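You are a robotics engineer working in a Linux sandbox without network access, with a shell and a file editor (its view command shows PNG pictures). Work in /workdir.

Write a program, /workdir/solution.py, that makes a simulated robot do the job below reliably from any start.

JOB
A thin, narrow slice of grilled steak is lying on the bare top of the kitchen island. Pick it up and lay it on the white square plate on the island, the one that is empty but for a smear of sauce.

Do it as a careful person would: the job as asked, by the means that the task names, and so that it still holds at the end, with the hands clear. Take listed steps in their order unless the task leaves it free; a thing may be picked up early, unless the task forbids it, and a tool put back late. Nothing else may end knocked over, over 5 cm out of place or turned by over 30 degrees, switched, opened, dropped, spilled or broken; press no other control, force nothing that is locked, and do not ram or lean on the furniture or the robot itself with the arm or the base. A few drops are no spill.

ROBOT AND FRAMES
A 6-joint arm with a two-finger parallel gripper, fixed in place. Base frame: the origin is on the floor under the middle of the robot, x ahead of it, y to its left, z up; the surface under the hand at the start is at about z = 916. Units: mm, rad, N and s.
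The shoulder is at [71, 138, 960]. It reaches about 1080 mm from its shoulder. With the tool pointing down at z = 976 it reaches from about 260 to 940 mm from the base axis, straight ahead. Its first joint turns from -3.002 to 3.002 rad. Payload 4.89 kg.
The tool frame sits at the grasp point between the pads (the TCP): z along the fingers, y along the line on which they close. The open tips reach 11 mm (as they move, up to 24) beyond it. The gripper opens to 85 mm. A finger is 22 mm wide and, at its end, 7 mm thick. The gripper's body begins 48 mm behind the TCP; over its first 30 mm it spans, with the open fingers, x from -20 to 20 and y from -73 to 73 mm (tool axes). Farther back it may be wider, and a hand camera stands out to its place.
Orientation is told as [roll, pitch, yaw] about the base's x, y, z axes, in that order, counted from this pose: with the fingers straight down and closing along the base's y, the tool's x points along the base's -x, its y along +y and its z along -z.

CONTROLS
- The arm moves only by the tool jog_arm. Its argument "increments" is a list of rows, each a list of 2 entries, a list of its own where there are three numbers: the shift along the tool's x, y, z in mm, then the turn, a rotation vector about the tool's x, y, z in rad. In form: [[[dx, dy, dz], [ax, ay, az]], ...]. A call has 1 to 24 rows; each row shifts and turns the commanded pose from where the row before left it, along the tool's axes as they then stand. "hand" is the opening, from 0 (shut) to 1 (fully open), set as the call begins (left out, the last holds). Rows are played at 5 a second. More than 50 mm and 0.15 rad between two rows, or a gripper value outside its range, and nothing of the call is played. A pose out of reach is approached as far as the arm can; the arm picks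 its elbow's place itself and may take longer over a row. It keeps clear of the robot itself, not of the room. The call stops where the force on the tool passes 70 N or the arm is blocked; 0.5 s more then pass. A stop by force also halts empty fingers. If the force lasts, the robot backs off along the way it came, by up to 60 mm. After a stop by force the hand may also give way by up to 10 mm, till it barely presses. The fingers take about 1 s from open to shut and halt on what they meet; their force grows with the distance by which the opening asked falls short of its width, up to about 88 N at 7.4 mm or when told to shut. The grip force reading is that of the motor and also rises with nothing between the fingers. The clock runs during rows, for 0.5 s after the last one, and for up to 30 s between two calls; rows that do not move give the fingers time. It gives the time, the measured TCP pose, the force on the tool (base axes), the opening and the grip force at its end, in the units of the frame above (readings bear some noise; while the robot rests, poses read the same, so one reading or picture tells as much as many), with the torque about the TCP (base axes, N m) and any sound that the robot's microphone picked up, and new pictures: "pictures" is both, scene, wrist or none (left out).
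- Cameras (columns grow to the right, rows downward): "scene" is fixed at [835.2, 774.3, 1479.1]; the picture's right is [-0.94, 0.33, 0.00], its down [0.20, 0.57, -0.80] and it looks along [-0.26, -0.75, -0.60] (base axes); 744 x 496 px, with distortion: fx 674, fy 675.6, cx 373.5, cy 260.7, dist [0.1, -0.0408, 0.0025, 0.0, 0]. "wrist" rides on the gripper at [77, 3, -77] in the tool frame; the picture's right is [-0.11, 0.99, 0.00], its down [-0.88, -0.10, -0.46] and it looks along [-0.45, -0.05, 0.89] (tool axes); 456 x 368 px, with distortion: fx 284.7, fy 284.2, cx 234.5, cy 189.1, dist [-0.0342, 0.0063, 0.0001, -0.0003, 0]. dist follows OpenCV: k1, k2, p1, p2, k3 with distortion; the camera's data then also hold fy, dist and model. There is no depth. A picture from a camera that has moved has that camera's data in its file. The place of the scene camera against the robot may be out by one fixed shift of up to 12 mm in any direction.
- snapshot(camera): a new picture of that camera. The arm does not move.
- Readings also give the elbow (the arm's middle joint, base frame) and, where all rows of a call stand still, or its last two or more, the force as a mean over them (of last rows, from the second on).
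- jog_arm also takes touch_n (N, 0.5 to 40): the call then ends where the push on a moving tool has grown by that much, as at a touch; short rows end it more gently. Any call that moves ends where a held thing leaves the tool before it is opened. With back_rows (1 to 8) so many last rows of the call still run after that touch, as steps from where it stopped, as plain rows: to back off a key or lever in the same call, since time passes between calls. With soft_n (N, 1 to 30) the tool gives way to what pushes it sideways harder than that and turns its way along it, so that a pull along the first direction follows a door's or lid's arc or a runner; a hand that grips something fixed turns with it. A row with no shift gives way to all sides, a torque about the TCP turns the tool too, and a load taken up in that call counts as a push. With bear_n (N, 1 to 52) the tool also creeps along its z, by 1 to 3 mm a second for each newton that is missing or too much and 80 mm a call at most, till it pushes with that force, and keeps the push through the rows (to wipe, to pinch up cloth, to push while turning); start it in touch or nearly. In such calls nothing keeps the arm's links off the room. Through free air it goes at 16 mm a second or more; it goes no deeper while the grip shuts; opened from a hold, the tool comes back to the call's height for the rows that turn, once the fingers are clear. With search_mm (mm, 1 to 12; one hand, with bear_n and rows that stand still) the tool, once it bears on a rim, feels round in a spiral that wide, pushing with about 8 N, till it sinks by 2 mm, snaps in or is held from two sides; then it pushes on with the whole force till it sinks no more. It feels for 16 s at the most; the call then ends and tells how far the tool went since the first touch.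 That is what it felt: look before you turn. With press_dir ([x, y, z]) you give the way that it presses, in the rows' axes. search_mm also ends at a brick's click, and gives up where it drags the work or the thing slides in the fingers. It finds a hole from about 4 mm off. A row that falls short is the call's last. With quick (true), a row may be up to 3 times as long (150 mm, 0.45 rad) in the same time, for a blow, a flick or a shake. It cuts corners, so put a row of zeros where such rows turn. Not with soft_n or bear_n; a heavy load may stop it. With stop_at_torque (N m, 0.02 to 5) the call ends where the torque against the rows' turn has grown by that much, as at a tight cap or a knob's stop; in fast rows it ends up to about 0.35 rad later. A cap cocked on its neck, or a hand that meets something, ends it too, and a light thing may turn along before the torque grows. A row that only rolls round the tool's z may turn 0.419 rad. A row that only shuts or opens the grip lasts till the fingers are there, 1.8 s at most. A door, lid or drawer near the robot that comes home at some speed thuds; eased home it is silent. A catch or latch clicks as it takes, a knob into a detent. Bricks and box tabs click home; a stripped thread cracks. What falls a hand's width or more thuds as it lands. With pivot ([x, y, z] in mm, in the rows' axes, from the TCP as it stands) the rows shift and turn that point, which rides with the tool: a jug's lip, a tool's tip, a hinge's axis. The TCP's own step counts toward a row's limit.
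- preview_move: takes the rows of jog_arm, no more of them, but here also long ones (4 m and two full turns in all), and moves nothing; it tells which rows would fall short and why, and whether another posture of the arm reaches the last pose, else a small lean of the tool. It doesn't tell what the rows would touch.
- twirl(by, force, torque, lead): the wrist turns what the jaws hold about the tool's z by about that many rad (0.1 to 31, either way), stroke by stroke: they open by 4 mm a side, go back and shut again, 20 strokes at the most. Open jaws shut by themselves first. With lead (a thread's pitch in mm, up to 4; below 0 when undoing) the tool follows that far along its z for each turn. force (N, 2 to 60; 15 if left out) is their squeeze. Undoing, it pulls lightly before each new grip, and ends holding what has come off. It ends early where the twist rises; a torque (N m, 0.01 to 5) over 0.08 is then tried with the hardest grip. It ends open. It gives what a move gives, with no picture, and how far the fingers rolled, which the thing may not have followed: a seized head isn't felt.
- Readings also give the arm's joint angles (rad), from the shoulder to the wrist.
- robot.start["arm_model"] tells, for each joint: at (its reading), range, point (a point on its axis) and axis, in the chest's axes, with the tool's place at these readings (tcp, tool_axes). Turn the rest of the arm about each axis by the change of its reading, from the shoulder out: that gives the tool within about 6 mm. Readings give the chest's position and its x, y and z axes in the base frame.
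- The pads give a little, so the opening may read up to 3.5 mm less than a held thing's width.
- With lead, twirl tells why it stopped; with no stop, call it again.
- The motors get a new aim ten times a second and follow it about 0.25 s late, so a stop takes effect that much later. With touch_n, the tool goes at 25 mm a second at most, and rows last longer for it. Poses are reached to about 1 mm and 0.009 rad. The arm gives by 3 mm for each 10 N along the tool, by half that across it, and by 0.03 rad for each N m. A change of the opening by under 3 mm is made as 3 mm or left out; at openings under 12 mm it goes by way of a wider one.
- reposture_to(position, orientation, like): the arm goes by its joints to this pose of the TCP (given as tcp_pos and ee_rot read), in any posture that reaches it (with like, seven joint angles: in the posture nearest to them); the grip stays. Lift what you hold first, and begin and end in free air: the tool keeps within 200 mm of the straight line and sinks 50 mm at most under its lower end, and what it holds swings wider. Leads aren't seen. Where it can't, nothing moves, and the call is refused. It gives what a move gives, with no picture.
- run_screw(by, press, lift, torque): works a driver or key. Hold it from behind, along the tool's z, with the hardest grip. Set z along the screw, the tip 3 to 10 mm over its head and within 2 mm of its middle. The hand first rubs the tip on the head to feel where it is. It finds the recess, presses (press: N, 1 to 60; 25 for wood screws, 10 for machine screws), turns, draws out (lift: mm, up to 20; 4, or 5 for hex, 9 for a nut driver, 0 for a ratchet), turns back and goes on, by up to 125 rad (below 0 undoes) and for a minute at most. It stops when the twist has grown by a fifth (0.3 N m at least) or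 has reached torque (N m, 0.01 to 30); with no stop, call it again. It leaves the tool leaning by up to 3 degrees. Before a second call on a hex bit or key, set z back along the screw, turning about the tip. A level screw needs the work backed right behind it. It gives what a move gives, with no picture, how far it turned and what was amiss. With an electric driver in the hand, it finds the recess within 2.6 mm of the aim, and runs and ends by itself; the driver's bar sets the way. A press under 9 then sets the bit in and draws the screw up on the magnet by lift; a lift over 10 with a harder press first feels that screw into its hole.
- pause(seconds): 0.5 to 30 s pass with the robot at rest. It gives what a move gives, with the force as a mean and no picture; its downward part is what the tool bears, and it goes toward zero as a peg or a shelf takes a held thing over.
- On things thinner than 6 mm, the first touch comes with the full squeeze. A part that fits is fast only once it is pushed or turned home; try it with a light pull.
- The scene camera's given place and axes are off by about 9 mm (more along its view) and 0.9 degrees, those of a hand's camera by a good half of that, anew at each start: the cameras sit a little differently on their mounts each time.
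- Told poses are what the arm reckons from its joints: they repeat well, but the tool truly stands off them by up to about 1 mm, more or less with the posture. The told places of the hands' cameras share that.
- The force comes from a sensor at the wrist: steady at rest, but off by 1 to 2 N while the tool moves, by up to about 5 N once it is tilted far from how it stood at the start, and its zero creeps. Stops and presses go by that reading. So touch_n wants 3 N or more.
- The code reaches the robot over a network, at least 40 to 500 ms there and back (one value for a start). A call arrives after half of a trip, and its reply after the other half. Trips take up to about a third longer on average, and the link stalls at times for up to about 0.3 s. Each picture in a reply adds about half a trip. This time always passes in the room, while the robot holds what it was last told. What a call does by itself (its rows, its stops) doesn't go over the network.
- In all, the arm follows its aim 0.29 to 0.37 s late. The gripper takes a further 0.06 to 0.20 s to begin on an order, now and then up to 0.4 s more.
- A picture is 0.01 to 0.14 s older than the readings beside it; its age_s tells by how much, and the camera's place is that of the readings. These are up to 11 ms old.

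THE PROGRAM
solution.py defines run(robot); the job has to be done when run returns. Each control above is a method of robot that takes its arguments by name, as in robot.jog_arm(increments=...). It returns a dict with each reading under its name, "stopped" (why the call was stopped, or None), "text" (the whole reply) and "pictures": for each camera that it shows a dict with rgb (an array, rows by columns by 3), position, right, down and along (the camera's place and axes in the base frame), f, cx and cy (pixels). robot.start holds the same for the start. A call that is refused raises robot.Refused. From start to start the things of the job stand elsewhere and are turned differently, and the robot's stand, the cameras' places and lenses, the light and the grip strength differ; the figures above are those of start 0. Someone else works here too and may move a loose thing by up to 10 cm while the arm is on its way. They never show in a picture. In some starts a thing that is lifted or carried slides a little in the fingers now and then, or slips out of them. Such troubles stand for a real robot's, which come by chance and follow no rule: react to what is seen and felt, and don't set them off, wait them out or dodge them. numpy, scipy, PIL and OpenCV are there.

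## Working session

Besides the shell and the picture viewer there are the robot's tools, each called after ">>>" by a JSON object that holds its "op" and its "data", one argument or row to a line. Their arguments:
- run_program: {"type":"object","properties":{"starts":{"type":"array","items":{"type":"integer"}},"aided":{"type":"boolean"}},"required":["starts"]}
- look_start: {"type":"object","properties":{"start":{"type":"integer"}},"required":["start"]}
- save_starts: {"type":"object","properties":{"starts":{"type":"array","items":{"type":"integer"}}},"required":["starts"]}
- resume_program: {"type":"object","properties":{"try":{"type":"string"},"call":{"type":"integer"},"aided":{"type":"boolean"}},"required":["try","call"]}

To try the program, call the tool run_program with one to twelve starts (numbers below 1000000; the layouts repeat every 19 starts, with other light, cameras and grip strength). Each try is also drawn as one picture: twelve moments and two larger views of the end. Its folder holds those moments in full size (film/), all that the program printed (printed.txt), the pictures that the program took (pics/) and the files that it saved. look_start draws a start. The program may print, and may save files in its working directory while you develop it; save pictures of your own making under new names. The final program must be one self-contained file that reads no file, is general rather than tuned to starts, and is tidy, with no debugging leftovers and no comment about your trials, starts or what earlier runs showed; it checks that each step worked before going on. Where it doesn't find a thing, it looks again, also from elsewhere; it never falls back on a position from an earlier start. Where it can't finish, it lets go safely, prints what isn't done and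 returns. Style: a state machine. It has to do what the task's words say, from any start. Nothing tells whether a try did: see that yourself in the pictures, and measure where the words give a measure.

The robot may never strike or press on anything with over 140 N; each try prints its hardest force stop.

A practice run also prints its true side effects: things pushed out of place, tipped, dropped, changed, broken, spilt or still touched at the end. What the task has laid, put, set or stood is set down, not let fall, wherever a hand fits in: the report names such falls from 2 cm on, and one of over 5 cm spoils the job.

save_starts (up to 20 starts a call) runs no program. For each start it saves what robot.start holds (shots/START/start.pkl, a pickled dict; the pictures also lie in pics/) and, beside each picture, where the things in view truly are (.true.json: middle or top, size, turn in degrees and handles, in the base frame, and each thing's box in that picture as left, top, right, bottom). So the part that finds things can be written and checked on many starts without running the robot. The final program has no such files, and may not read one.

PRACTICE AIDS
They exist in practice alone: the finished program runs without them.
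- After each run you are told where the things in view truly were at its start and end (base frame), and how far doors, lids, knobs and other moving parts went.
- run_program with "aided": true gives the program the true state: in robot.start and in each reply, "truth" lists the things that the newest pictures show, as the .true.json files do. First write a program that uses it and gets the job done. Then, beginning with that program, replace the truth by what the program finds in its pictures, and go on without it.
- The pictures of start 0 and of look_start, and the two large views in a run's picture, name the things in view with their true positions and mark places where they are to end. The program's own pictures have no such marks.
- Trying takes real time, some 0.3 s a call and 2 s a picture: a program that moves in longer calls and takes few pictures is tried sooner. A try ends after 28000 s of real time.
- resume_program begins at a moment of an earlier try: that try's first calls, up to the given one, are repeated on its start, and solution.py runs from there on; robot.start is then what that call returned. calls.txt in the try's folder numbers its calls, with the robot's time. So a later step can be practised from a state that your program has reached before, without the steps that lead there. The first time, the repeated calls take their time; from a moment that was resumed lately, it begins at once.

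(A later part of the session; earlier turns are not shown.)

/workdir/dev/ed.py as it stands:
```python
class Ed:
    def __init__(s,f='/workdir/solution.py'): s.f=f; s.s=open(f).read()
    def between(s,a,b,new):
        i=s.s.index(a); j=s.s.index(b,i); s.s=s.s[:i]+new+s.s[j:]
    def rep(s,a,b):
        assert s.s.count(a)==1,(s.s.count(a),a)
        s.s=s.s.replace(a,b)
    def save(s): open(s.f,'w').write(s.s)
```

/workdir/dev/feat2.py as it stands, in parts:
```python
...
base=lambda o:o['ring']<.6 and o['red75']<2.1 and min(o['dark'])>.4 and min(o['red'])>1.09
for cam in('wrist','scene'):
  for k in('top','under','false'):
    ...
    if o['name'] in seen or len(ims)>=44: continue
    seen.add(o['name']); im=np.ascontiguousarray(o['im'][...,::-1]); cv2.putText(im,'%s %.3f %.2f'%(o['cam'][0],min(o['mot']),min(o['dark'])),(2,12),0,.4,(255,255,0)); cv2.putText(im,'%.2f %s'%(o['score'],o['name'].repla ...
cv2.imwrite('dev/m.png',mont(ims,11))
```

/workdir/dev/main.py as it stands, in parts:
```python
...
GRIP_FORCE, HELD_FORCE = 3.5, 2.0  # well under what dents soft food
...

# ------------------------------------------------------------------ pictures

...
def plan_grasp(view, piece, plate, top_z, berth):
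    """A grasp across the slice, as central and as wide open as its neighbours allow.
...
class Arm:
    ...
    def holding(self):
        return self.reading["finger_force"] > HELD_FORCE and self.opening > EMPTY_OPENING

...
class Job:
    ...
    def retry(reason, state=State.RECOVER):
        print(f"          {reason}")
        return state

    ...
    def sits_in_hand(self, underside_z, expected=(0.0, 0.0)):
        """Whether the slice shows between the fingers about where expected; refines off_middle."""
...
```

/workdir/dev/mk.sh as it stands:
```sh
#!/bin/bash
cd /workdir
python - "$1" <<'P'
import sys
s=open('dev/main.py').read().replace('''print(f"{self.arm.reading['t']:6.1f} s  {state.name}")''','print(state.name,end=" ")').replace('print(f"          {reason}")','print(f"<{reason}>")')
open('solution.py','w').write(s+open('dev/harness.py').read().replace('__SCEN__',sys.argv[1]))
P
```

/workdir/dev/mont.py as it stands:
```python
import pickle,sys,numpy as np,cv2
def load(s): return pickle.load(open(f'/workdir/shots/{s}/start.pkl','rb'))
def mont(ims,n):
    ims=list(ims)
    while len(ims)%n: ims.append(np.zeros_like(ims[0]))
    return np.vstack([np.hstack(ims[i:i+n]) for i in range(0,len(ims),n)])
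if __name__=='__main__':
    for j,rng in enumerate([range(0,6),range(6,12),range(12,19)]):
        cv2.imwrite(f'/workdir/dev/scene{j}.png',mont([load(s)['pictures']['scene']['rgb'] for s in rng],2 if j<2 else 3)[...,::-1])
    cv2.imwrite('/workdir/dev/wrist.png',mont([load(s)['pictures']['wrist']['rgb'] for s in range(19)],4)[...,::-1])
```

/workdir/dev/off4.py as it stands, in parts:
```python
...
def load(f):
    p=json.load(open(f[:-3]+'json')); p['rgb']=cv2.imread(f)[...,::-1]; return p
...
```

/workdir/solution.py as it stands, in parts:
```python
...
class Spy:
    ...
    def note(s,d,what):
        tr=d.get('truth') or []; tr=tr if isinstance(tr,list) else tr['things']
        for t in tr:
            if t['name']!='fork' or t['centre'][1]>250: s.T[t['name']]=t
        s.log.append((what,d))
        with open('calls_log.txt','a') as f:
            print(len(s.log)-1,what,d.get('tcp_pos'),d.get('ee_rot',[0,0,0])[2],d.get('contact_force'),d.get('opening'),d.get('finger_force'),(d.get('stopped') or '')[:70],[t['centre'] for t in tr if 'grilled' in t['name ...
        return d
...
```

```bash
cd /workdir && cp dev/main.py solution.py; python - <<'E'
exec(open('dev/feat2.py').read().split('for cam in')[0])
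import glob
F=sorted([o for o in A if o['cam']=='wrist' and o['kind']=='false' and o['ring']<.7 and min(o['dark'])>.3 and min(o['red'])>1.05 and min(o['mot'])>.022],key=lambda o:-o['score'])
ims=[];seen=set()
for o in F:
    if o['name'] in seen or len(ims)>=33: continue
    seen.add(o['name']); im=np.ascontiguousarray(o['im'][...,::-1]); cv2.putText(im,'%s %.3f %.2f'%('PASS' if base(o) else '',min(o['mot']),min(o['dark'])),(2,12),0,.4,(255,255,0)); cv2.putText(im,'%.2f %s'%(o['score'],o['name'].replace('_start','/')),(2,124),0,.4,(255,255,0)); ims.append(im)
m1=mont(ims,11)
ims=[]
for d,sel in (('013_start4',range(6,18)),):
    fs=sorted(glob.glob(f'runs/{d}/pics/*_wrist.png'))
    for k in sel:
        im=cv2.imread(fs[k]); cv2.putText(im,d[4:]+' '+fs[k].split('/')[-1][:3],(5,20),0,.6,(255,255,0),2); ims.append(im)
m=mont(ims,4); m=cv2.resize(m,(m1.shape[1],m.shape[0]*m1.shape[1]//m.shape[1]),interpolation=cv2.INTER_AREA)
cv2.imwrite('dev/m.png',np.vstack([m1,m]))
for i,(w,d) in enumerate(pickle.load(open('/workdir/runs/013_start4/log.pkl','rb'))):
    tr=d.get('truth') or []; tr=tr if isinstance(tr,list) else tr['things']
    if 22<i<90: print(i,w,[t['centre'] for t in tr if 'square' in t['name'] or 'grilled' in t['name']] if d.get('pictures') else (d['tcp_pos'],d['contact_force'],d['opening'],d['finger_force']))
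E
```

```text
23 jog ([644.6, 373.7, 980.3], [-0.4, -0.5, -0.2], 58.0, 0.0)
24 jog ([644.6, 373.7, 980.3], [-0.2, -0.9, 0.0], 42.8, 0.0)
25 jog ([644.6, 373.7, 980.3], [-0.2, -0.5, -0.2], 40.0, 0.0)
26 jog ([644.6, 373.7, 980.3], [-0.4, -0.7, -0.1], 36.0, 0.1)
27 jog ([644.6, 373.7, 980.3], [-0.5, -0.6, -0.2], 32.8, 0.2)
28 jog ([644.6, 373.7, 980.3], [-0.5, -0.7, -0.2], 29.9, 0.0)
29 jog ([644.6, 373.7, 980.3], [-0.4, -0.6, -0.1], 25.9, 0.1)
30 jog ([644.6, 373.7, 980.3], [-0.4, -0.5, -0.2], 22.7, 0.0)
31 jog ([644.6, 373.7, 980.3], [-0.8, -0.5, -0.2], 18.7, 0.0)
32 jog ([644.6, 373.7, 980.3], [-0.6, -0.6, -0.4], 69.5, 0.1)
33 jog ([644.5, 373.9, 1007.7], [-0.5, -0.9, -0.9], 69.5, 0.0)
34 jog ([644.5, 374.0, 1007.5], [-0.2, -1.0, -0.8], 85.3, 0.0)
35 jog ([644.6, 372.4, 1183.1], [0.2, -0.3, -0.3], 85.3, 0.0)
36 wrist [[660.0, 371.0, 939.0], [744.0, 360.0, 925.0]]
37 scene [[660.0, 371.0, 939.0], [744.0, 360.0, 925.0]]
38 jog ([564.6, 373.6, 1182.0], [-0.1, -0.3, -0.2], 85.3, 0.0)
39 wrist [[660.0, 371.0, 939.0], [744.0, 360.0, 925.0]]
40 jog ([647.4, 371.0, 1016.5], [-0.2, -0.2, -0.1], 85.3, 0.1)
41 scene [[660.0, 371.0, 939.0], [744.0, 360.0, 925.0]]
42 wrist [[660.0, 371.0, 939.0], [744.0, 360.0, 925.0]]
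43 jog ([647.2, 371.2, 1016.9], [-0.3, -0.1, 0.0], 74.5, 0.1)
44 jog ([653.6, 365.6, 977.1], [0.0, -0.7, -0.1], 74.5, 0.0)
45 jog ([653.7, 365.8, 952.0], [-0.2, -0.1, 0.5], 74.5, 0.2)
46 wrist [[660.0, 371.0, 939.0], [744.0, 360.0, 925.0]]
47 jog ([654.3, 365.0, 960.2], [0.0, 0.4, -0.1], 74.5, 0.0)
48 jog ([654.3, 365.1, 960.2], [-0.1, 0.5, -0.3], 50.4, 0.1)
49 jog ([654.3, 365.1, 960.2], [-0.1, 0.4, 0.0], 45.7, 1.2)
50 jog ([654.3, 365.1, 960.3], [0.2, 0.5, 0.2], 42.1, 2.6)
51 jog ([653.7, 365.9, 960.4], [0.1, -0.4, 0.3], 38.9, 3.2)
52 jog ([653.9, 365.8, 960.7], [0.3, -0.2, 0.3], 35.6, 5.1)
53 jog ([653.9, 365.8, 1006.7], [-0.2, -0.8, -1.8], 34.9, 1.1)
54 jog ([653.9, 365.9, 1006.4], [-0.1, -0.8, -1.8], 31.3, 1.3)
55 jog ([653.9, 365.9, 1007.2], [0.3, -0.9, -2.3], 27.7, 2.6)
56 jog ([654.0, 365.9, 1006.9], [0.1, -0.9, -2.1], 24.1, 2.3)
57 jog ([654.0, 365.9, 1006.7], [0.2, -1.0, -1.9], 20.9, 3.3)
58 jog ([654.0, 365.9, 1006.6], [0.1, -0.6, -1.5], 69.1, 0.1)
59 jog ([654.0, 365.9, 1006.6], [0.1, -0.7, -1.4], 85.3, 0.1)
60 jog ([654.0, 364.9, 1181.9], [-0.2, -0.1, -0.8], 85.3, 0.1)
61 wrist [[616.0, 361.0, 936.0], [744.0, 360.0, 925.0]]
62 scene [[616.0, 361.0, 936.0], [744.0, 360.0, 925.0]]
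63 jog ([574.0, 365.4, 1182.9], [-0.1, 0.0, -0.4], 85.3, 0.1)
64 wrist [[616.0, 361.0, 936.0], [744.0, 360.0, 925.0]]
65 jog ([614.4, 365.8, 1012.8], [0.2, 0.5, 0.7], 85.3, 0.0)
66 scene [[616.0, 361.0, 936.0], [744.0, 360.0, 925.0]]
67 wrist [[616.0, 361.0, 936.0], [744.0, 360.0, 925.0]]
68 jog ([614.3, 365.7, 1013.1], [0.2, 0.6, 0.8], 14.4, 0.1)
69 jog ([618.8, 368.3, 984.5], [0.2, 0.6, -0.4], 14.4, 0.1)
70 jog ([618.8, 368.5, 956.0], [-0.5, -0.1, 1.3], 14.4, 0.1)
71 jog ([595.2, 368.9, 954.7], [2.2, 0.0, 4.1], 14.4, 0.1)
72 jog ([594.3, 369.2, 1005.9], [-0.3, -0.4, -0.3], 14.4, 0.0)
73 jog ([594.4, 369.1, 1005.9], [0.1, -1.1, -0.2], 68.8, 0.1)
74 jog ([594.4, 369.1, 1005.9], [-0.1, -1.0, -0.1], 85.0, 0.0)
75 jog ([594.5, 369.2, 1183.1], [-0.2, -0.4, -0.7], 85.0, 0.1)
76 jog ([657.7, 361.1, 1182.0], [-0.3, -0.1, -0.5], 85.0, 0.0)
77 wrist [[592.0, 360.0, 922.0], [763.0, 359.0, 925.0]]
78 scene [[592.0, 360.0, 922.0], [763.0, 359.0, 925.0]]
79 jog ([513.7, 368.7, 1181.0], [-0.3, -0.1, -0.3], 85.0, 0.1)
80 wrist [[592.0, 360.0, 922.0], [763.0, 359.0, 925.0]]
81 jog ([587.0, 361.6, 1006.9], [-0.8, -0.1, 0.3], 85.0, 0.1)
82 scene [[592.0, 360.0, 922.0], [763.0, 359.0, 925.0]]
83 wrist [[592.0, 360.0, 922.0], [763.0, 359.0, 925.0]]
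84 jog ([586.8, 361.6, 1007.1], [-0.5, 0.0, 0.7], 85.0, 0.1)
85 jog ([586.1, 359.8, 964.5], [-0.3, -0.5, 0.3], 85.0, 0.1)
86 jog ([586.5, 360.2, 923.2], [-0.1, 0.0, 0.4], 85.0, 0.2)
87 wrist [[592.0, 360.0, 922.0], [763.0, 359.0, 925.0]]
88 jog ([586.6, 360.0, 935.3], [0.4, -0.8, -0.9], 81.7, 0.1)
89 jog ([586.7, 359.9, 935.7], [0.5, -1.3, 0.1], 49.7, 0.8)
```

View /workdir/dev/m.png

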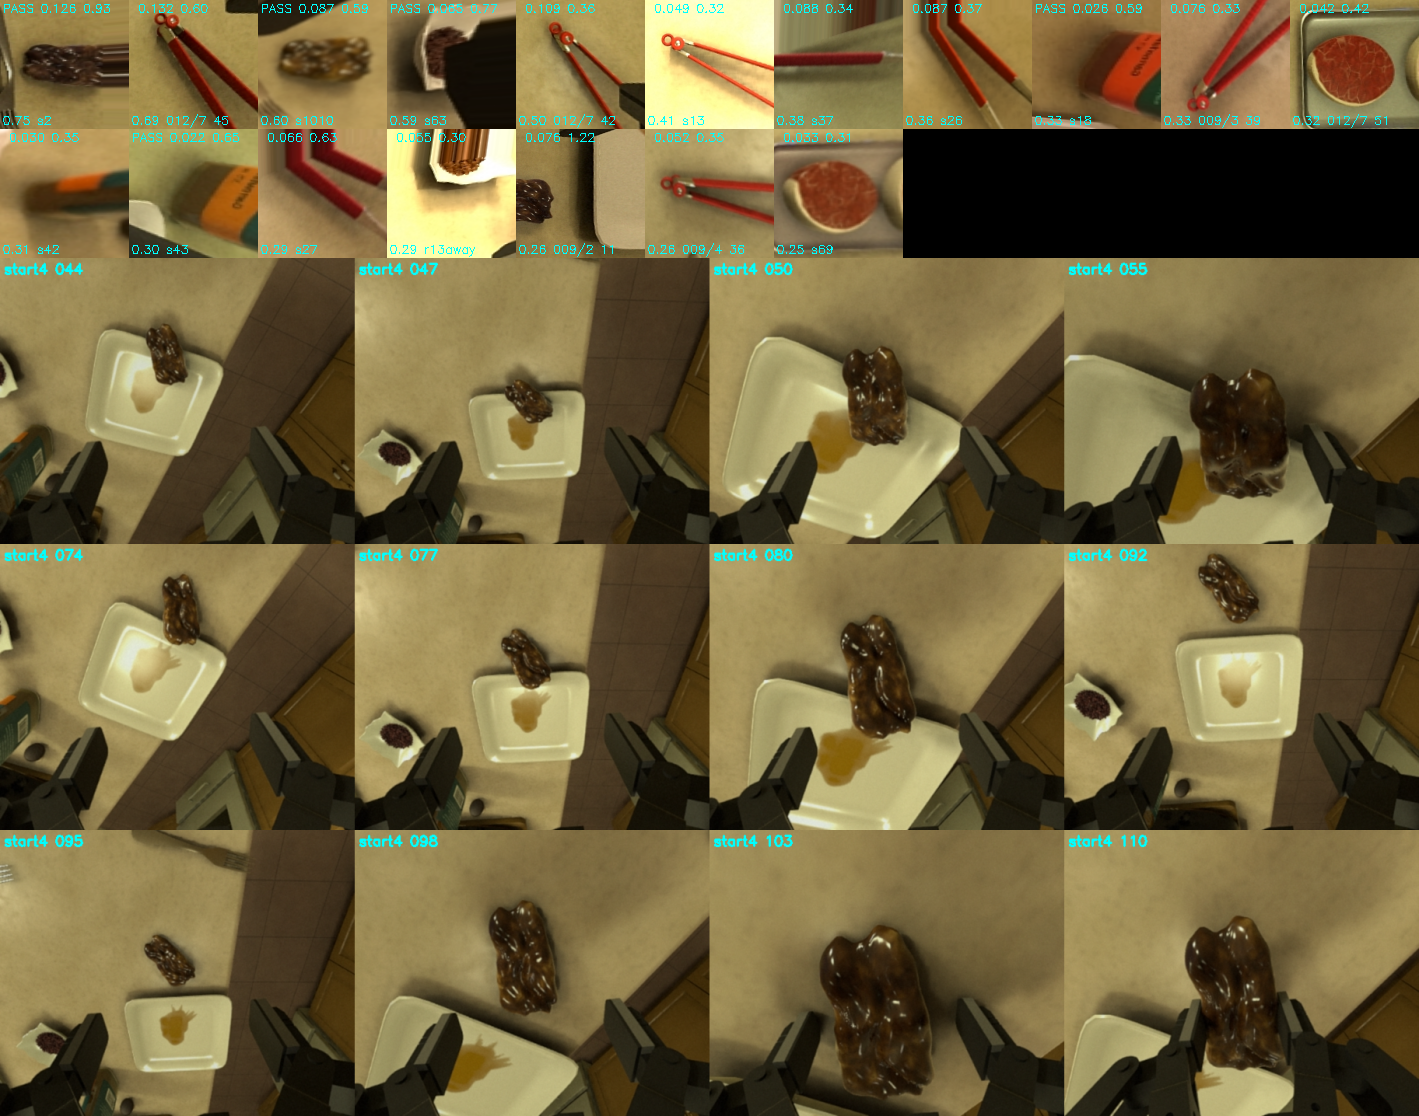

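```bash
cd /workdir && PYTHONPATH=dev python - <<'E'
from ed import Ed
e=Ed()
e.rep("GRIP_FORCE, HELD_FORCE = 3.5, 2.0  # well under what dents soft food","GRIP_FORCE, HELD_FORCE, EMPTY_FORCE = 3.5, 2.0, 0.7  # well under what dents soft food")
e.rep('''        """After a mishap, first put down whatever is still held."""
        if self.arm.holding:
''','''        """After a mishap, first put down whatever may still be between the fingers."""
        if self.arm.grip_force > EMPTY_FORCE:
''')
e.rep('''    @property
    def holding(self):
        return self.reading["finger_force"] > HELD_FORCE''','''    @property
    def grip_force(self):
        return self.reading["finger_force"]

    @property
    def holding(self):
        return self.grip_force > HELD_FORCE''')
e.rep('if self.reading["finger_force"] >= GRIP_FORCE','if self.grip_force >= GRIP_FORCE')
e.rep('''        self.grasp = plan_grasp(view, self.piece, self.plate, self.top_z, 2 + 2 * self.tries)
''','''        berth = 2 + 2 * min(self.sightings, 5)  # wider with each try at the same place
        self.grasp = plan_grasp(view, self.piece, self.plate, self.top_z, berth)
''')
e.rep("if not self.sits_in_hand(arm.z - self.hang) and not","if not self.sits_in_hand(arm.tip_z) and not")
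e.rep('''        if not self.sits_in_hand(arm.z - self.hang):
            return self.retry("the slice sits off its middle in the hand", State.CARRY)
''','''        if not self.sits_in_hand(arm.tip_z):
            note("the slice may have slid in the fingers")
''')
e.rep('''            print("          the plate has moved")''','''            note("the plate has moved")''')
e.rep('''        print(f"          {reason}")
''','''        note(reason)
''')
e.rep('''class State(Enum):''','''def note(text):
    print(f"          {text}")


class State(Enum):''')
e.save()
E
cp solution.py dev/main.py; sed -i "s/print(f\"          {reason}\")','print(f\"<{reason}>\")/print(f\"          {text}\")','print(f\"<{text}>\")/" dev/mk.sh; awk 'length>100' solution.py; python -c "import solution"; sed -n '/the state machine$/,$p' solution.py
```

```text
        arm.move(piece.xy, top_level + self.bed_height(piece) + FEEL_HEIGHT, piece.yaw, CAREFUL_STEP)
# --------------------------------------------------------- the state machine

def note(text):
    print(f"          {text}")


class State(Enum):
    FIND_PLATE = auto()
    FIND_SLICE = auto()
    AIM = auto()
    MAKE_ROOM = auto()
    STRADDLE = auto()
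    GRIP = auto()
    LIFT = auto()
    CARRY = auto()
    SET_DOWN = auto()
    RELEASE = auto()
    RECOVER = auto()
    DONE = auto()


class Job:
    """Each state's method does its step, checks it and returns the next state. Every try
    ends by finding the plate and the slice anew; the job is done when one lies on the other."""

    def __init__(self, robot):
        self.robot = robot
        self.arm = Arm(robot)
        self.top_z = NOMINAL_TOP_Z
        self.plate = None
        self.plate_slant = None     # how the plate's measured place depends on top_z
        self.plate_in_scene = None  # its place by the scene camera, to notice it being moved
        self.piece = None
        self.sightings = 0          # how often in a row the slice was found at that place
        self.grasp = None
        self.tries = 0
        self.hang = None            # how far the held slice's underside is below the TCP
        self.off_middle = None      # how far its middle is ahead of the TCP

    def run(self):
        steps = {
            State.FIND_PLATE: self.find_plate, State.FIND_SLICE: self.find_slice,
            State.AIM: self.aim, State.MAKE_ROOM: self.make_room, State.STRADDLE: self.straddle,
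            State.GRIP: self.grip, State.LIFT: self.lift, State.CARRY: self.carry,
            State.SET_DOWN: self.set_down, State.RELEASE: self.release, State.RECOVER: self.recover,
        }
        state = State.FIND_PLATE
        for _ in range(MAX_STATES):
            print(f"{self.arm.reading['t']:6.1f} s  {state.name}")
            if state is State.DONE:
                return
            try:
                state = steps[state]()
            except (Interrupted, self.robot.Refused) as reason:
                state = self.retry(f"a move did not finish ({reason})")
        raise Unfinished("too many steps had to be repeated")

    @staticmethod
    def retry(reason, state=State.RECOVER):
        note(reason)
        return state

    # Looking

    def look_down_at(self, xy):
        """A wrist view of xy from high up."""
        z = self.top_z + LOOK_HEIGHT
        stand = np.subtract(xy, [LOOK_SETBACK, 0])
        reach = np.linalg.norm(stand)
        stand = stand * np.clip(reach, MIN_REACH + 40, MAX_REACH - 100) / reach
        self.arm.rise_to(z)
        if distance(stand, self.arm.xy) > 25:
            self.arm.move(stand, z, 0.0)
        return self.arm.look("wrist")

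    def guesses(self, last, find, height, min_score):
        """Places to look for a thing: where it was last, around there in case of glare,
        where the scene camera suggests, and failing that all over the arm's reach."""
        if last:
            yield from last.xy + np.array(SIDE_STEPS)
        tried = []
        for place in SEARCH_GRID:
            view = self.arm.look("scene")
            for seen in find(view, WORK_CENTRE, WORK_RADIUS, self.top_z + height, min_score)[:2]:
                if all(distance(seen.xy, xy) > 30 for xy in tried):
                    tried.append(seen.xy)
                    yield seen.xy
            yield np.array(place, float)

    def follow_plate(self):
        """Bring the plate's place up to date by what has changed for the scene camera."""
        view, z = self.arm.look("scene"), NOMINAL_TOP_Z + PLATE_RIM_HEIGHT
        before = self.plate_in_scene
        if before is None:
            self.plate_in_scene = next(iter(find_plates(view, self.plate.xy, 70, z, 0.55)), None)
            return
        unmoved = fit_rim(view, before.xy, 6, z, before.yaw, 1.5).score
        if unmoved > 0.8:
            return
        for now in find_plates(view, before.xy, 130, z, max(0.5, unmoved + 0.15))[:1]:
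            note("the plate has moved")
            self.plate = now._replace(xy=self.plate.xy + now.xy - before.xy)
            self.plate_in_scene = now

    def see_slice(self, view, near):
        """The slice in a wrist view, measured at the height of what it lies on."""
        z = self.top_z + SLICE_MID_HEIGHT
        found = find_slices(view, near, 190, z, 0.4)
        if found and self.bed_height(found[0]) > 2:
            found = find_slices(view, found[0].xy, 110, z + self.bed_height(found[0]), 0.4) or found
        return found[0] if found else None

    @property
    def place_is_sure(self):
        """Whether views from high up outweigh those from close by, which glare can spoil."""
        return self.sightings >= 3

    def bed_height(self, piece):
        """Mean height over the top of what the slice lies on."""
        spine = piece.xy + np.outer(np.linspace(-0.45, 0.45, 9) * SLICE_LENGTH,
                                    turn_2d(piece.yaw)[:, 0])
        return surface_height(self.plate, spine).mean()

    def felt_top_z(self):
        """The top's height by the straddling finger tips, unless they may stand on the plate."""
        return self.arm.tip_z if self.grasp.support == 0 else self.top_z

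    def sits_in_hand(self, underside_z, expected=(0.0, 0.0)):
        """Whether the slice shows between the fingers about where expected; refines off_middle."""
        arm = self.arm
        offset = slice_offset(arm.look("wrist"), arm.xy, arm.yaw, underside_z + SLICE_MID_HEIGHT)
        if offset is None:
            return False
        self.off_middle = (self.off_middle + offset[0]) / 2
        return np.all(np.abs(offset - expected) < [MAX_OFF_ALONG, MAX_OFF_ACROSS])

    def still_held(self):
        """Whether the slice is in the hand; a grip gone slack is drawn up first."""
        return self.arm.holding or self.arm.squeeze()

    # States

    def find_plate(self):
        z = self.top_z + PLATE_RIM_HEIGHT
        for guess in self.guesses(self.plate, find_plates, PLATE_RIM_HEIGHT, 0.5):
            view = self.look_down_at(guess)
            for plate in find_plates(view, guess, 170, z, 0.65):
                self.plate, self.plate_slant = plate, view.slant(plate.xy, z)
                if distance(plate.xy, guess) > GOOD_VIEW_RADIUS:
                    return self.retry("a second look from right above it", State.FIND_PLATE)
                self.plate_in_scene = None
                self.follow_plate()
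                return State.FIND_SLICE
        raise Unfinished("the plate was not found")

    def find_slice(self):
        for guess in self.guesses(self.piece, find_slices, SLICE_MID_HEIGHT, 0.15):
            piece = self.see_slice(self.look_down_at(guess), guess)
            if piece:
                unmoved = self.piece and distance(piece.xy, self.piece.xy) < 25
                self.piece, self.sightings = piece, self.sightings + 1 if unmoved else 1
                if distance(piece.xy, guess) > GOOD_VIEW_RADIUS:
                    return self.retry("a second look from right above it", State.FIND_SLICE)
                on_plate = square_radius(self.plate, piece.outline).max() < PLATE_FLOOR_SIDE / 2 + 8
                return State.DONE if on_plate else State.AIM
        raise Unfinished("the slice was not found")

    def aim(self):
        """Hover over the slice, measure it from close by and choose the grasp."""
        arm = self.arm
        yaw = nearest_yaw(self.piece.yaw, np.clip(arm.yaw, -0.3, 0.3))
        arm.move(self.piece.xy, self.top_z + HOVER_HEIGHT + self.bed_height(self.piece), yaw)
        self.follow_plate()
        view = arm.look("wrist")
        piece = self.see_slice(view, arm.xy)
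        if piece is None and not self.place_is_sure:
            return self.retry("the slice does not show under the hand", State.FIND_SLICE)
        piece = piece or self.piece
        self.piece = piece._replace(yaw=nearest_yaw(piece.yaw, yaw))
        if distance(piece.xy, arm.xy) > 20 or abs(self.piece.yaw - yaw) > 0.25:
            return self.retry("the slice is not where it was seen", State.AIM)
        self.tries += 1
        if self.tries > MAX_TRIES:
            raise Unfinished("the slice could not be taken and carried")
        berth = 2 + 2 * min(self.sightings, 5)  # wider with each try at the same place
        self.grasp = plan_grasp(view, self.piece, self.plate, self.top_z, berth)
        beside_plate = surface_height(self.plate, self.piece.xy) == 0
        return State.MAKE_ROOM if beside_plate and self.grasp.support > 0 else State.STRADDLE

    def make_room(self):
        """No finger fits between slice and rim: draw the slice away under the finger tips."""
        arm, piece = self.arm, self.piece
        away = (piece.xy - self.plate.xy) / distance(piece.xy, self.plate.xy)
        top_level = self.top_z + tip_length(DRAG_OPENING)
        arm.set_opening(DRAG_OPENING)
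        arm.move(piece.xy, top_level + self.bed_height(piece) + FEEL_HEIGHT, piece.yaw, CAREFUL_STEP)
        if not arm.feel_down(top_level - TOP_Z_SPREAD):
            return self.retry("the fingers did not feel the slice")
        arm.move(arm.xy + DRAG_LENGTH * away, arm.z, arm.yaw, FEEL_STEP, bear_n=TOUCH_FORCE)
        arm.rise_to(self.top_z + HOVER_HEIGHT, CAREFUL_STEP)
        return State.RELEASE

    def straddle(self):
        """Lower the open fingers on both sides of the slice until their tips touch."""
        arm, grasp = self.arm, self.grasp
        bed = self.bed_height(self.piece)
        top_level = self.top_z + tip_length(grasp.opening)
        arm.set_opening(grasp.opening)
        arm.move(grasp.xy, top_level + bed + FEEL_HEIGHT, grasp.yaw, CAREFUL_STEP)
        if not arm.feel_down(top_level - TOP_Z_SPREAD - 5):
            return self.retry("the fingers felt no surface")
        if arm.tip_z > NOMINAL_TOP_Z + TOP_Z_SPREAD + grasp.support:
            return self.retry("the fingers were stopped too high")
        planned = (self.piece.xy - grasp.xy) @ turn_2d(grasp.yaw)
        self.off_middle = planned[0]
        if not self.sits_in_hand(self.felt_top_z() + bed, planned) and not self.place_is_sure:
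            return self.retry("the slice does not lie between the fingers as planned")
        return State.GRIP

    def grip(self):
        arm, top_z = self.arm, self.felt_top_z()
        # The tips reach farther as they shut; they are to end just clear of the surface.
        arm.move(arm.xy, arm.tip_z + tip_length(GRIP_OPENING) + 1.0, arm.yaw)
        if not arm.squeeze():
            return self.retry("the fingers shut on nothing")
        self.plate = self.plate._replace(xy=self.plate.xy + self.plate_slant * (top_z - self.top_z))
        self.top_z = top_z
        self.hang = arm.z - top_z - surface_height(self.plate, self.piece.outline).min()
        return State.LIFT

    def lift(self):
        arm = self.arm
        arm.rise_to(self.top_z + self.hang + CARRY_LIFT, CAREFUL_STEP / 2)
        if not self.still_held():
            return self.retry("the slice did not come along")
        if not self.sits_in_hand(arm.tip_z) and not self.place_is_sure:
            return self.retry("the slice does not hang by its middle")
        return State.CARRY

    def carry(self):
        """Bring the slice's middle over the plate's middle, and see that it is there."""
        arm = self.arm
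        self.follow_plate()
        goal = self.plate.xy - turn_2d(arm.yaw) @ [self.off_middle, 0]
        if distance(goal, arm.xy) < 8:
            return State.SET_DOWN
        # A slice that is held off its middle droops, and has to pass higher over the rim.
        droop = min(self.off_middle ** 2 / 20, MAX_DROOP)
        arm.rise_to(self.top_z + self.hang + CARRY_LIFT + droop, CAREFUL_STEP / 2)
        arm.move(goal, arm.z, arm.yaw, CAREFUL_STEP)
        if not self.still_held():
            return self.retry("the slice has left the hand")
        if not self.sits_in_hand(arm.tip_z):
            note("the slice may have slid in the fingers")
        return State.CARRY

    def set_down(self):
        arm = self.arm
        resting_z = self.top_z + PLATE_FLOOR_HEIGHT + self.hang
        if not arm.feel_down(resting_z - 30):
            return self.retry("the plate was not felt")
        if arm.z > resting_z + 10 and arm.holding:
            return self.retry("the slice was stopped above the plate's floor", State.LIFT)
        return State.RELEASE

    def release(self):
        """Open the fingers and draw them straight up."""
        arm = self.arm
        if self.piece:
            self.piece = self.piece._replace(xy=arm.xy)
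        if arm.opening < SLICE_WIDTH + 8:
            arm.set_opening(SLICE_WIDTH + 16)
        arm.rise_to(self.top_z + HOVER_HEIGHT, CAREFUL_STEP)
        arm.set_opening(FULL_OPENING)
        return State.FIND_PLATE

    def recover(self):
        """After a mishap, first put down whatever may still be between the fingers."""
        if self.arm.grip_force > EMPTY_FORCE:
            self.arm.feel_down(self.top_z)
        return State.RELEASE

    def let_go(self):
        """Leave the hand empty and clear of the work, as far as the arm can move."""
        try:
            self.recover()
            self.release()
            self.arm.rise_to(self.top_z + LOOK_HEIGHT)
        except (Interrupted, self.robot.Refused) as reason:
            print(f"The hand could not be drawn clear ({reason}).")


def run(robot):
    job = Job(robot)
    try:
        job.run()
        print("Done: the slice lies on the plate and the hand is clear.")
    except Unfinished as reason:
        job.let_go()
        print(f"Not done: the slice has not been laid on the plate; {reason}.")
```

>>> {"op": "run_program", "data": {
  "starts": [20001,31337,45678,59999,123456,234567,345678,456789,567890,678901,789012,890123]
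}}

```text
start 20001: the program ran to its end; ended at 44 s after 33 calls; force stops 0; side effects: none; picture: runs/014_start20001/film.png
truly, at the start (base frame, mm): small grilled steak middle [457.0, 467.0, 929.0]; square plate middle [645.0, 458.0, 932.0], turned 16.0 degrees; fork middle [308.0, 488.0, 927.0], turned 108.0 degrees; fork middle [348.0, 228.0, 927.0], turned 98.0 degrees
truly, at the end (base frame, mm): small grilled steak middle [648.0, 459.0, 935.0]; square plate middle [645.0, 458.0, 932.0], turned 16.0 degrees; fork middle [308.0, 488.0, 927.0], turned 108.0 degrees; fork middle [348.0, 228.0, 927.0], turned 98.0 degrees; barbecue sauce bottle middle [892.0, 309.0, 1024.0], turned -34.0 degrees; leaf dish middle [764.0, 189.0, 935.0], turned 37.0 degrees
   0.0 s  FIND_PLATE
   6.8 s  FIND_SLICE
  10.4 s  AIM
  12.5 s  STRADDLE
  18.8 s  GRIP
  24.4 s  LIFT
  26.4 s  CARRY
  29.9 s  CARRY
  29.9 s  SET_DOWN
  34.2 s  RELEASE
  39.2 s  FIND_PLATE
  42.4 s  FIND_SLICE
  42.4 s  DONE
Done: the slice lies on the plate and the hand is clear.

start 31337: the program ran to its end; ended at 46 s after 35 calls; force stops 0; side effects: none; picture: runs/014_start31337/film.png
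truly, at the start (base frame, mm): small grilled steak middle [564.0, 369.0, 924.0]; square plate middle [755.0, 375.0, 927.0], turned 81.0 degrees; fork middle [449.0, 415.0, 921.0], turned 149.0 degrees; fork middle [438.0, 112.0, 921.0], turned 107.0 degrees
truly, at the end (base frame, mm): small grilled steak middle [758.0, 369.0, 930.0]; square plate middle [755.0, 375.0, 927.0], turned 81.0 degrees; bottle cap middle [957.0, 200.0, 1116.0], turned -64.0 degrees; fork middle [449.0, 414.0, 921.0], turned 148.0 degrees; barbecue sauce bottle middle [957.0, 200.0, 1018.0], turned -64.0 degrees; leaf dish middle [802.0, 106.0, 930.0], turned -43.0 degrees; fork middle [438.0, 112.0, 921.0], turned 107.0 degrees; cork stopper middle [1042.0, 294.0, 929.0], turned -130.0 degrees
   0.0 s  FIND_PLATE
   7.7 s  FIND_SLICE
  11.2 s  AIM
  13.2 s  STRADDLE
  19.6 s  GRIP
  26.6 s  LIFT
  28.5 s  CARRY
  32.1 s  CARRY
  32.1 s  SET_DOWN
  36.2 s  RELEASE
  41.1 s  FIND_PLATE
  44.3 s  FIND_SLICE
  44.3 s  DONE
Done: the slice lies on the plate and the hand is clear.

start 45678: the program ran to its end; ended at 46 s after 34 calls; force stops 0; side effects: none; picture: runs/014_start45678/film.png
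truly, at the start (base frame, mm): small grilled steak middle [518.0, 390.0, 916.0]; square plate middle [713.0, 341.0, 919.0], turned 90.0 degrees; tongs middle [562.0, -95.0, 921.0], turned 19.0 degrees; raw steak middle [826.0, -102.0, 921.0]; fork middle [417.0, 110.0, 913.0], turned 113.0 degrees
truly, at the end (base frame, mm): small grilled steak middle [714.0, 340.0, 922.0]; square plate middle [713.0, 341.0, 919.0], turned 90.0 degrees; bottle cap middle [916.0, 200.0, 1108.0], turned -45.0 degrees; fork middle [432.0, 399.0, 913.0], turned 83.0 degrees; barbecue sauce bottle middle [916.0, 200.0, 1010.0], turned -45.0 degrees; leaf dish middle [809.0, 126.0, 922.0], turned 56.0 degrees; fork middle [417.0, 110.0, 913.0], turned 113.0 degrees; cork stopper middle [991.0, 293.0, 921.0], turned -133.0 degrees
   0.0 s  FIND_PLATE
   7.3 s  FIND_SLICE
  11.1 s  AIM
  13.3 s  STRADDLE
  20.3 s  GRIP
  27.6 s  LIFT
  29.5 s  CARRY
  33.2 s  CARRY
  33.2 s  SET_DOWN
  37.2 s  RELEASE
  42.1 s  FIND_PLATE
  45.2 s  FIND_SLICE
  45.2 s  DONE
Done: the slice lies on the plate and the hand is clear.

start 59999: the program ran to its end; ended at 49 s after 34 calls; force stops 0; side effects: none; picture: runs/014_start59999/film.png
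truly, at the start (base frame, mm): small grilled steak middle [528.0, 309.0, 921.0]; square plate middle [725.0, 340.0, 924.0], turned -178.0 degrees; tongs middle [488.0, -236.0, 926.0], turned -16.0 degrees; fork middle [382.0, 5.0, 918.0], turned 100.0 degrees; leaf dish middle [765.0, 81.0, 927.0], turned -54.0 degrees; raw steak middle [817.0, -195.0, 926.0]; bottle cap middle [927.0, 94.0, 1113.0], turned 26.0 degrees; steel meat tray middle [878.0, -198.0, 918.0], turned -3.0 degrees; barbecue sauce bottle middle [927.0, 94.0, 1015.0], turned 26.0 degrees
truly, at the end (base frame, mm): small grilled steak middle [730.0, 344.0, 927.0]; square plate middle [725.0, 340.0, 924.0], turned -178.0 degrees; fork middle [415.0, 297.0, 918.0], turned 96.0 degrees; bottle cap middle [927.0, 94.0, 1113.0], turned 26.0 degrees; leaf dish middle [765.0, 81.0, 927.0], turned -54.0 degrees; barbecue sauce bottle middle [927.0, 94.0, 1015.0], turned 26.0 degrees
   0.0 s  FIND_PLATE
   8.5 s  FIND_SLICE
  13.0 s  AIM
  15.6 s  STRADDLE
  22.8 s  GRIP
  28.6 s  LIFT
  30.6 s  CARRY
  34.7 s  CARRY
  34.7 s  SET_DOWN
  39.1 s  RELEASE
  44.0 s  FIND_PLATE
  47.0 s  FIND_SLICE
  47.0 s  DONE
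Done: the slice lies on the plate and the hand is clear.

start 123456: the program ran to its end; ended at 41 s after 32 calls; force stops 0; side effects: none; picture: runs/014_start123456/film.png
truly, at the start (base frame, mm): small grilled steak middle [457.0, 467.0, 929.0]; square plate middle [645.0, 458.0, 932.0], turned 16.0 degrees; tongs middle [543.0, -54.0, 935.0], turned 24.0 degrees; raw steak middle [809.0, 5.0, 935.0]; leaf dish middle [764.0, 189.0, 935.0], turned 37.0 degrees; fork middle [348.0, 228.0, 927.0], turned 98.0 degrees
truly, at the end (base frame, mm): small grilled steak middle [645.0, 456.0, 935.0]; square plate middle [645.0, 458.0, 932.0], turned 16.0 degrees; bottle cap middle [892.0, 309.0, 1121.0], turned -34.0 degrees; fork middle [308.0, 488.0, 927.0], turned 108.0 degrees; fork middle [348.0, 228.0, 927.0], turned 98.0 degrees; barbecue sauce bottle middle [892.0, 309.0, 1024.0], turned -34.0 degrees; leaf dish middle [764.0, 189.0, 935.0], turned 37.0 degrees
   0.0 s  FIND_PLATE
   7.3 s  FIND_SLICE
  10.8 s  AIM
  12.7 s  STRADDLE
  18.4 s  GRIP
  23.4 s  LIFT
  25.3 s  CARRY
  28.5 s  CARRY
  28.5 s  SET_DOWN
  32.5 s  RELEASE
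  37.1 s  FIND_PLATE
  40.3 s  FIND_SLICE
  40.3 s  DONE
Done: the slice lies on the plate and the hand is clear.

start 234567: the program ran to its end; ended at 48 s after 34 calls; force stops 0; side effects: none; picture: runs/014_start234567/film.png
truly, at the start (base frame, mm): small grilled steak middle [507.0, 360.0, 915.0]; square plate middle [742.0, 396.0, 918.0], turned 99.0 degrees; fork middle [402.0, 102.0, 913.0], turned 94.0 degrees; fork middle [372.0, 327.0, 913.0], turned 65.0 degrees; bottle cap middle [884.0, 224.0, 1107.0], turned -67.0 degrees; leaf dish middle [793.0, 112.0, 921.0], turned -6.0 degrees; tongs middle [563.0, -128.0, 921.0], turned -9.0 degrees
truly, at the end (base frame, mm): small grilled steak middle [740.0, 395.0, 921.0]; square plate middle [742.0, 396.0, 918.0], turned 99.0 degrees; bottle cap middle [884.0, 224.0, 1107.0], turned -67.0 degrees; barbecue sauce bottle middle [884.0, 224.0, 1010.0], turned -67.0 degrees; fork middle [372.0, 327.0, 913.0], turned 65.0 degrees; leaf dish middle [793.0, 112.0, 921.0], turned -6.0 degrees; cork stopper middle [979.0, 257.0, 921.0], turned -133.0 degrees
   0.0 s  FIND_PLATE
   7.1 s  FIND_SLICE
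  11.5 s  AIM
  13.7 s  STRADDLE
  21.3 s  GRIP
  28.1 s  LIFT
  30.1 s  CARRY
  34.6 s  CARRY
  34.6 s  SET_DOWN
  38.6 s  RELEASE
  43.6 s  FIND_PLATE
  46.6 s  FIND_SLICE
  46.6 s  DONE
Done: the slice lies on the plate and the hand is clear.

start 345678: the program ran to its end; ended at 45 s after 33 calls; force stops 0; side effects: none; picture: runs/014_start345678/film.png
truly, at the start (base frame, mm): small grilled steak middle [555.0, 379.0, 927.0]; square plate middle [714.0, 319.0, 930.0], turned -3.0 degrees; fork middle [427.0, 123.0, 925.0], turned 129.0 degrees; tongs middle [497.0, -161.0, 932.0], turned -56.0 degrees; bottle cap middle [892.0, 213.0, 1119.0], turned -37.0 degrees; leaf dish middle [824.0, 117.0, 933.0], turned 21.0 degrees; raw steak middle [828.0, -133.0, 933.0]; barbecue sauce bottle middle [892.0, 213.0, 1021.0], turned -37.0 degrees
truly, at the end (base frame, mm): small grilled steak middle [716.0, 321.0, 933.0]; square plate middle [714.0, 319.0, 930.0], turned -3.0 degrees; bottle cap middle [892.0, 213.0, 1119.0], turned -37.0 degrees; barbecue sauce bottle middle [892.0, 213.0, 1021.0], turned -37.0 degrees; fork middle [441.0, 432.0, 925.0], turned 116.0 degrees; leaf dish middle [824.0, 117.0, 933.0], turned 21.0 degrees; fork middle [427.0, 123.0, 925.0], turned 129.0 degrees
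   0.0 s  FIND_PLATE
   6.3 s  FIND_SLICE
  10.1 s  AIM
  12.6 s  STRADDLE
  19.2 s  GRIP
  25.8 s  LIFT
  27.8 s  CARRY
  31.1 s  CARRY
  31.1 s  SET_DOWN
  35.3 s  RELEASE
  40.5 s  FIND_PLATE
  43.8 s  FIND_SLICE
  43.8 s  DONE
Done: the slice lies on the plate and the hand is clear.

start 456789: the program ran to its end; ended at 51 s after 34 calls; force stops 0; side effects: none; picture: runs/014_start456789/film.png
truly, at the start (base frame, mm): small grilled steak middle [529.0, 287.0, 924.0]; square plate middle [726.0, 318.0, 927.0], turned 76.0 degrees; fork middle [437.0, 338.0, 921.0], turned 37.0 degrees; fork middle [385.0, 3.0, 921.0], turned 79.0 degrees
truly, at the end (base frame, mm): small grilled steak middle [727.0, 318.0, 930.0]; square plate middle [727.0, 318.0, 927.0], turned 76.0 degrees; fork middle [437.0, 338.0, 921.0], turned 37.0 degrees
   0.0 s  FIND_PLATE
   6.2 s  FIND_SLICE
  10.8 s  AIM
  13.3 s  STRADDLE
  20.9 s  GRIP
  28.8 s  LIFT
  30.9 s  CARRY
  35.3 s  CARRY
  35.3 s  SET_DOWN
  39.7 s  RELEASE
  45.3 s  FIND_PLATE
  48.9 s  FIND_SLICE
  48.9 s  DONE
Done: the slice lies on the plate and the hand is clear.

start 567890: the program ran to its end; ended at 51 s after 35 calls; force stops 0; side effects: none; picture: runs/014_start567890/film.png
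truly, at the start (base frame, mm): small grilled steak middle [532.0, 284.0, 932.0]; square plate middle [764.0, 287.0, 935.0], turned -175.0 degrees; fork middle [401.0, 56.0, 930.0], turned 51.0 degrees; fork middle [439.0, 267.0, 930.0], turned 139.0 degrees; leaf dish middle [703.0, 4.0, 938.0], turned -51.0 degrees; bottle cap middle [873.0, 124.0, 1124.0], turned -55.0 degrees; barbecue sauce bottle middle [873.0, 124.0, 1027.0], turned -55.0 degrees; tongs middle [518.0, -207.0, 938.0], turned -7.0 degrees
truly, at the end (base frame, mm): small grilled steak middle [765.0, 281.0, 938.0]; square plate middle [764.0, 287.0, 935.0], turned -175.0 degrees; bottle cap middle [873.0, 124.0, 1124.0], turned -55.0 degrees; barbecue sauce bottle middle [873.0, 124.0, 1027.0], turned -55.0 degrees; fork middle [439.0, 267.0, 930.0], turned 139.0 degrees; leaf dish middle [703.0, 4.0, 938.0], turned -51.0 degrees; cork stopper middle [991.0, 135.0, 938.0], turned -139.0 degrees; fork middle [401.0, 56.0, 930.0], turned 51.0 degrees
   0.0 s  FIND_PLATE
   7.5 s  FIND_SLICE
  12.5 s  AIM
  14.8 s  STRADDLE
  21.8 s  GRIP
  29.3 s  LIFT
  31.3 s  CARRY
  36.2 s  CARRY
  36.2 s  SET_DOWN
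  40.8 s  RELEASE
  45.9 s  FIND_PLATE
  49.4 s  FIND_SLICE
  49.4 s  DONE
Done: the slice lies on the plate and the hand is clear.

start 678901: the program ran to its end; ended at 45 s after 34 calls; force stops 0; side effects: none; picture: runs/014_start678901/film.png
truly, at the start (base frame, mm): small grilled steak middle [507.0, 360.0, 915.0]; square plate middle [742.0, 396.0, 918.0], turned 99.0 degrees; tongs middle [563.0, -128.0, 921.0], turned -9.0 degrees; fork middle [402.0, 102.0, 913.0], turned 94.0 degrees; leaf dish middle [793.0, 112.0, 921.0], turned -6.0 degrees; bottle cap middle [884.0, 224.0, 1107.0], turned -67.0 degrees; raw steak middle [809.0, -136.0, 921.0]; barbecue sauce bottle middle [884.0, 224.0, 1010.0], turned -67.0 degrees; steel meat tray middle [870.0, -137.0, 913.0], turned -1.0 degrees; fork middle [372.0, 327.0, 913.0], turned 65.0 degrees
truly, at the end (base frame, mm): small grilled steak middle [739.0, 398.0, 921.0]; square plate middle [742.0, 396.0, 918.0], turned 99.0 degrees; bottle cap middle [884.0, 224.0, 1107.0], turned -67.0 degrees; barbecue sauce bottle middle [884.0, 224.0, 1010.0], turned -67.0 degrees; fork middle [372.0, 327.0, 913.0], turned 65.0 degrees; leaf dish middle [793.0, 112.0, 921.0], turned -6.0 degrees; cork stopper middle [979.0, 257.0, 921.0], turned -133.0 degrees
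   0.0 s  FIND_PLATE
   7.7 s  FIND_SLICE
  11.4 s  AIM
  13.3 s  STRADDLE
  20.2 s  GRIP
  26.4 s  LIFT
  28.3 s  CARRY
  32.3 s  CARRY
  32.3 s  SET_DOWN
  36.4 s  RELEASE
  40.9 s  FIND_PLATE
  43.7 s  FIND_SLICE
  43.7 s  DONE
Done: the slice lies on the plate and the hand is clear.

start 789012: the program ran to its end; ended at 61 s after 34 calls; force stops 0; side effects: none; picture: runs/014_start789012/film.png
truly, at the start (base frame, mm): small grilled steak middle [532.0, 284.0, 932.0]; square plate middle [764.0, 287.0, 935.0], turned -175.0 degrees; leaf dish middle [703.0, 4.0, 938.0], turned -51.0 degrees; bottle cap middle [873.0, 124.0, 1124.0], turned -55.0 degrees; fork middle [401.0, 56.0, 930.0], turned 51.0 degrees; barbecue sauce bottle middle [873.0, 124.0, 1027.0], turned -55.0 degrees; fork middle [439.0, 267.0, 930.0], turned 139.0 degrees; tongs middle [518.0, -207.0, 938.0], turned -7.0 degrees; raw steak middle [784.0, -240.0, 938.0]; cork stopper middle [991.0, 135.0, 938.0], turned -139.0 degrees
truly, at the end (base frame, mm): small grilled steak middle [768.0, 275.0, 938.0]; square plate middle [764.0, 287.0, 935.0], turned -175.0 degrees; bottle cap middle [873.0, 124.0, 1124.0], turned -55.0 degrees; barbecue sauce bottle middle [873.0, 124.0, 1027.0], turned -55.0 degrees; fork middle [439.0, 267.0, 930.0], turned 139.0 degrees; leaf dish middle [703.0, 4.0, 938.0], turned -51.0 degrees; cork stopper middle [991.0, 135.0, 938.0], turned -139.0 degrees; fork middle [401.0, 56.0, 930.0], turned 51.0 degrees
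   0.0 s  FIND_PLATE
   9.2 s  FIND_SLICE
  15.4 s  AIM
  19.3 s  STRADDLE
  27.6 s  GRIP
  35.2 s  LIFT
  37.6 s  CARRY
  43.0 s  CARRY
  43.0 s  SET_DOWN
  48.6 s  RELEASE
  54.5 s  FIND_PLATE
  58.4 s  FIND_SLICE
  58.4 s  DONE
Done: the slice lies on the plate and the hand is clear.

start 890123: the program ran to its end; ended at 47 s after 35 calls; force stops 0; side effects: none; picture: runs/014_start890123/film.png
truly, at the start (base frame, mm): small grilled steak middle [554.0, 380.0, 927.0]; square plate middle [714.0, 319.0, 930.0], turned -3.0 degrees; tongs middle [497.0, -161.0, 932.0], turned -56.0 degrees; raw steak middle [828.0, -133.0, 933.0]; fork middle [427.0, 124.0, 925.0], turned 129.0 degrees; steel meat tray middle [890.0, -137.0, 925.0], turned -5.0 degrees
truly, at the end (base frame, mm): small grilled steak middle [716.0, 315.0, 933.0]; square plate middle [714.0, 319.0, 930.0], turned -3.0 degrees; bottle cap middle [892.0, 213.0, 1119.0], turned -37.0 degrees; barbecue sauce bottle middle [892.0, 213.0, 1021.0], turned -37.0 degrees; fork middle [441.0, 432.0, 925.0], turned 116.0 degrees; leaf dish middle [824.0, 117.0, 933.0], turned 21.0 degrees; fork middle [427.0, 124.0, 925.0], turned 129.0 degrees
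   0.0 s  FIND_PLATE
   8.3 s  FIND_SLICE
  12.2 s  AIM
  14.3 s  STRADDLE
  20.8 s  GRIP
  28.8 s  LIFT
  30.7 s  CARRY
  34.2 s  CARRY
  34.2 s  SET_DOWN
  37.9 s  RELEASE
  43.0 s  FIND_PLATE
  46.1 s  FIND_SLICE
  46.1 s  DONE
Done: the slice lies on the plate and the hand is clear.
```

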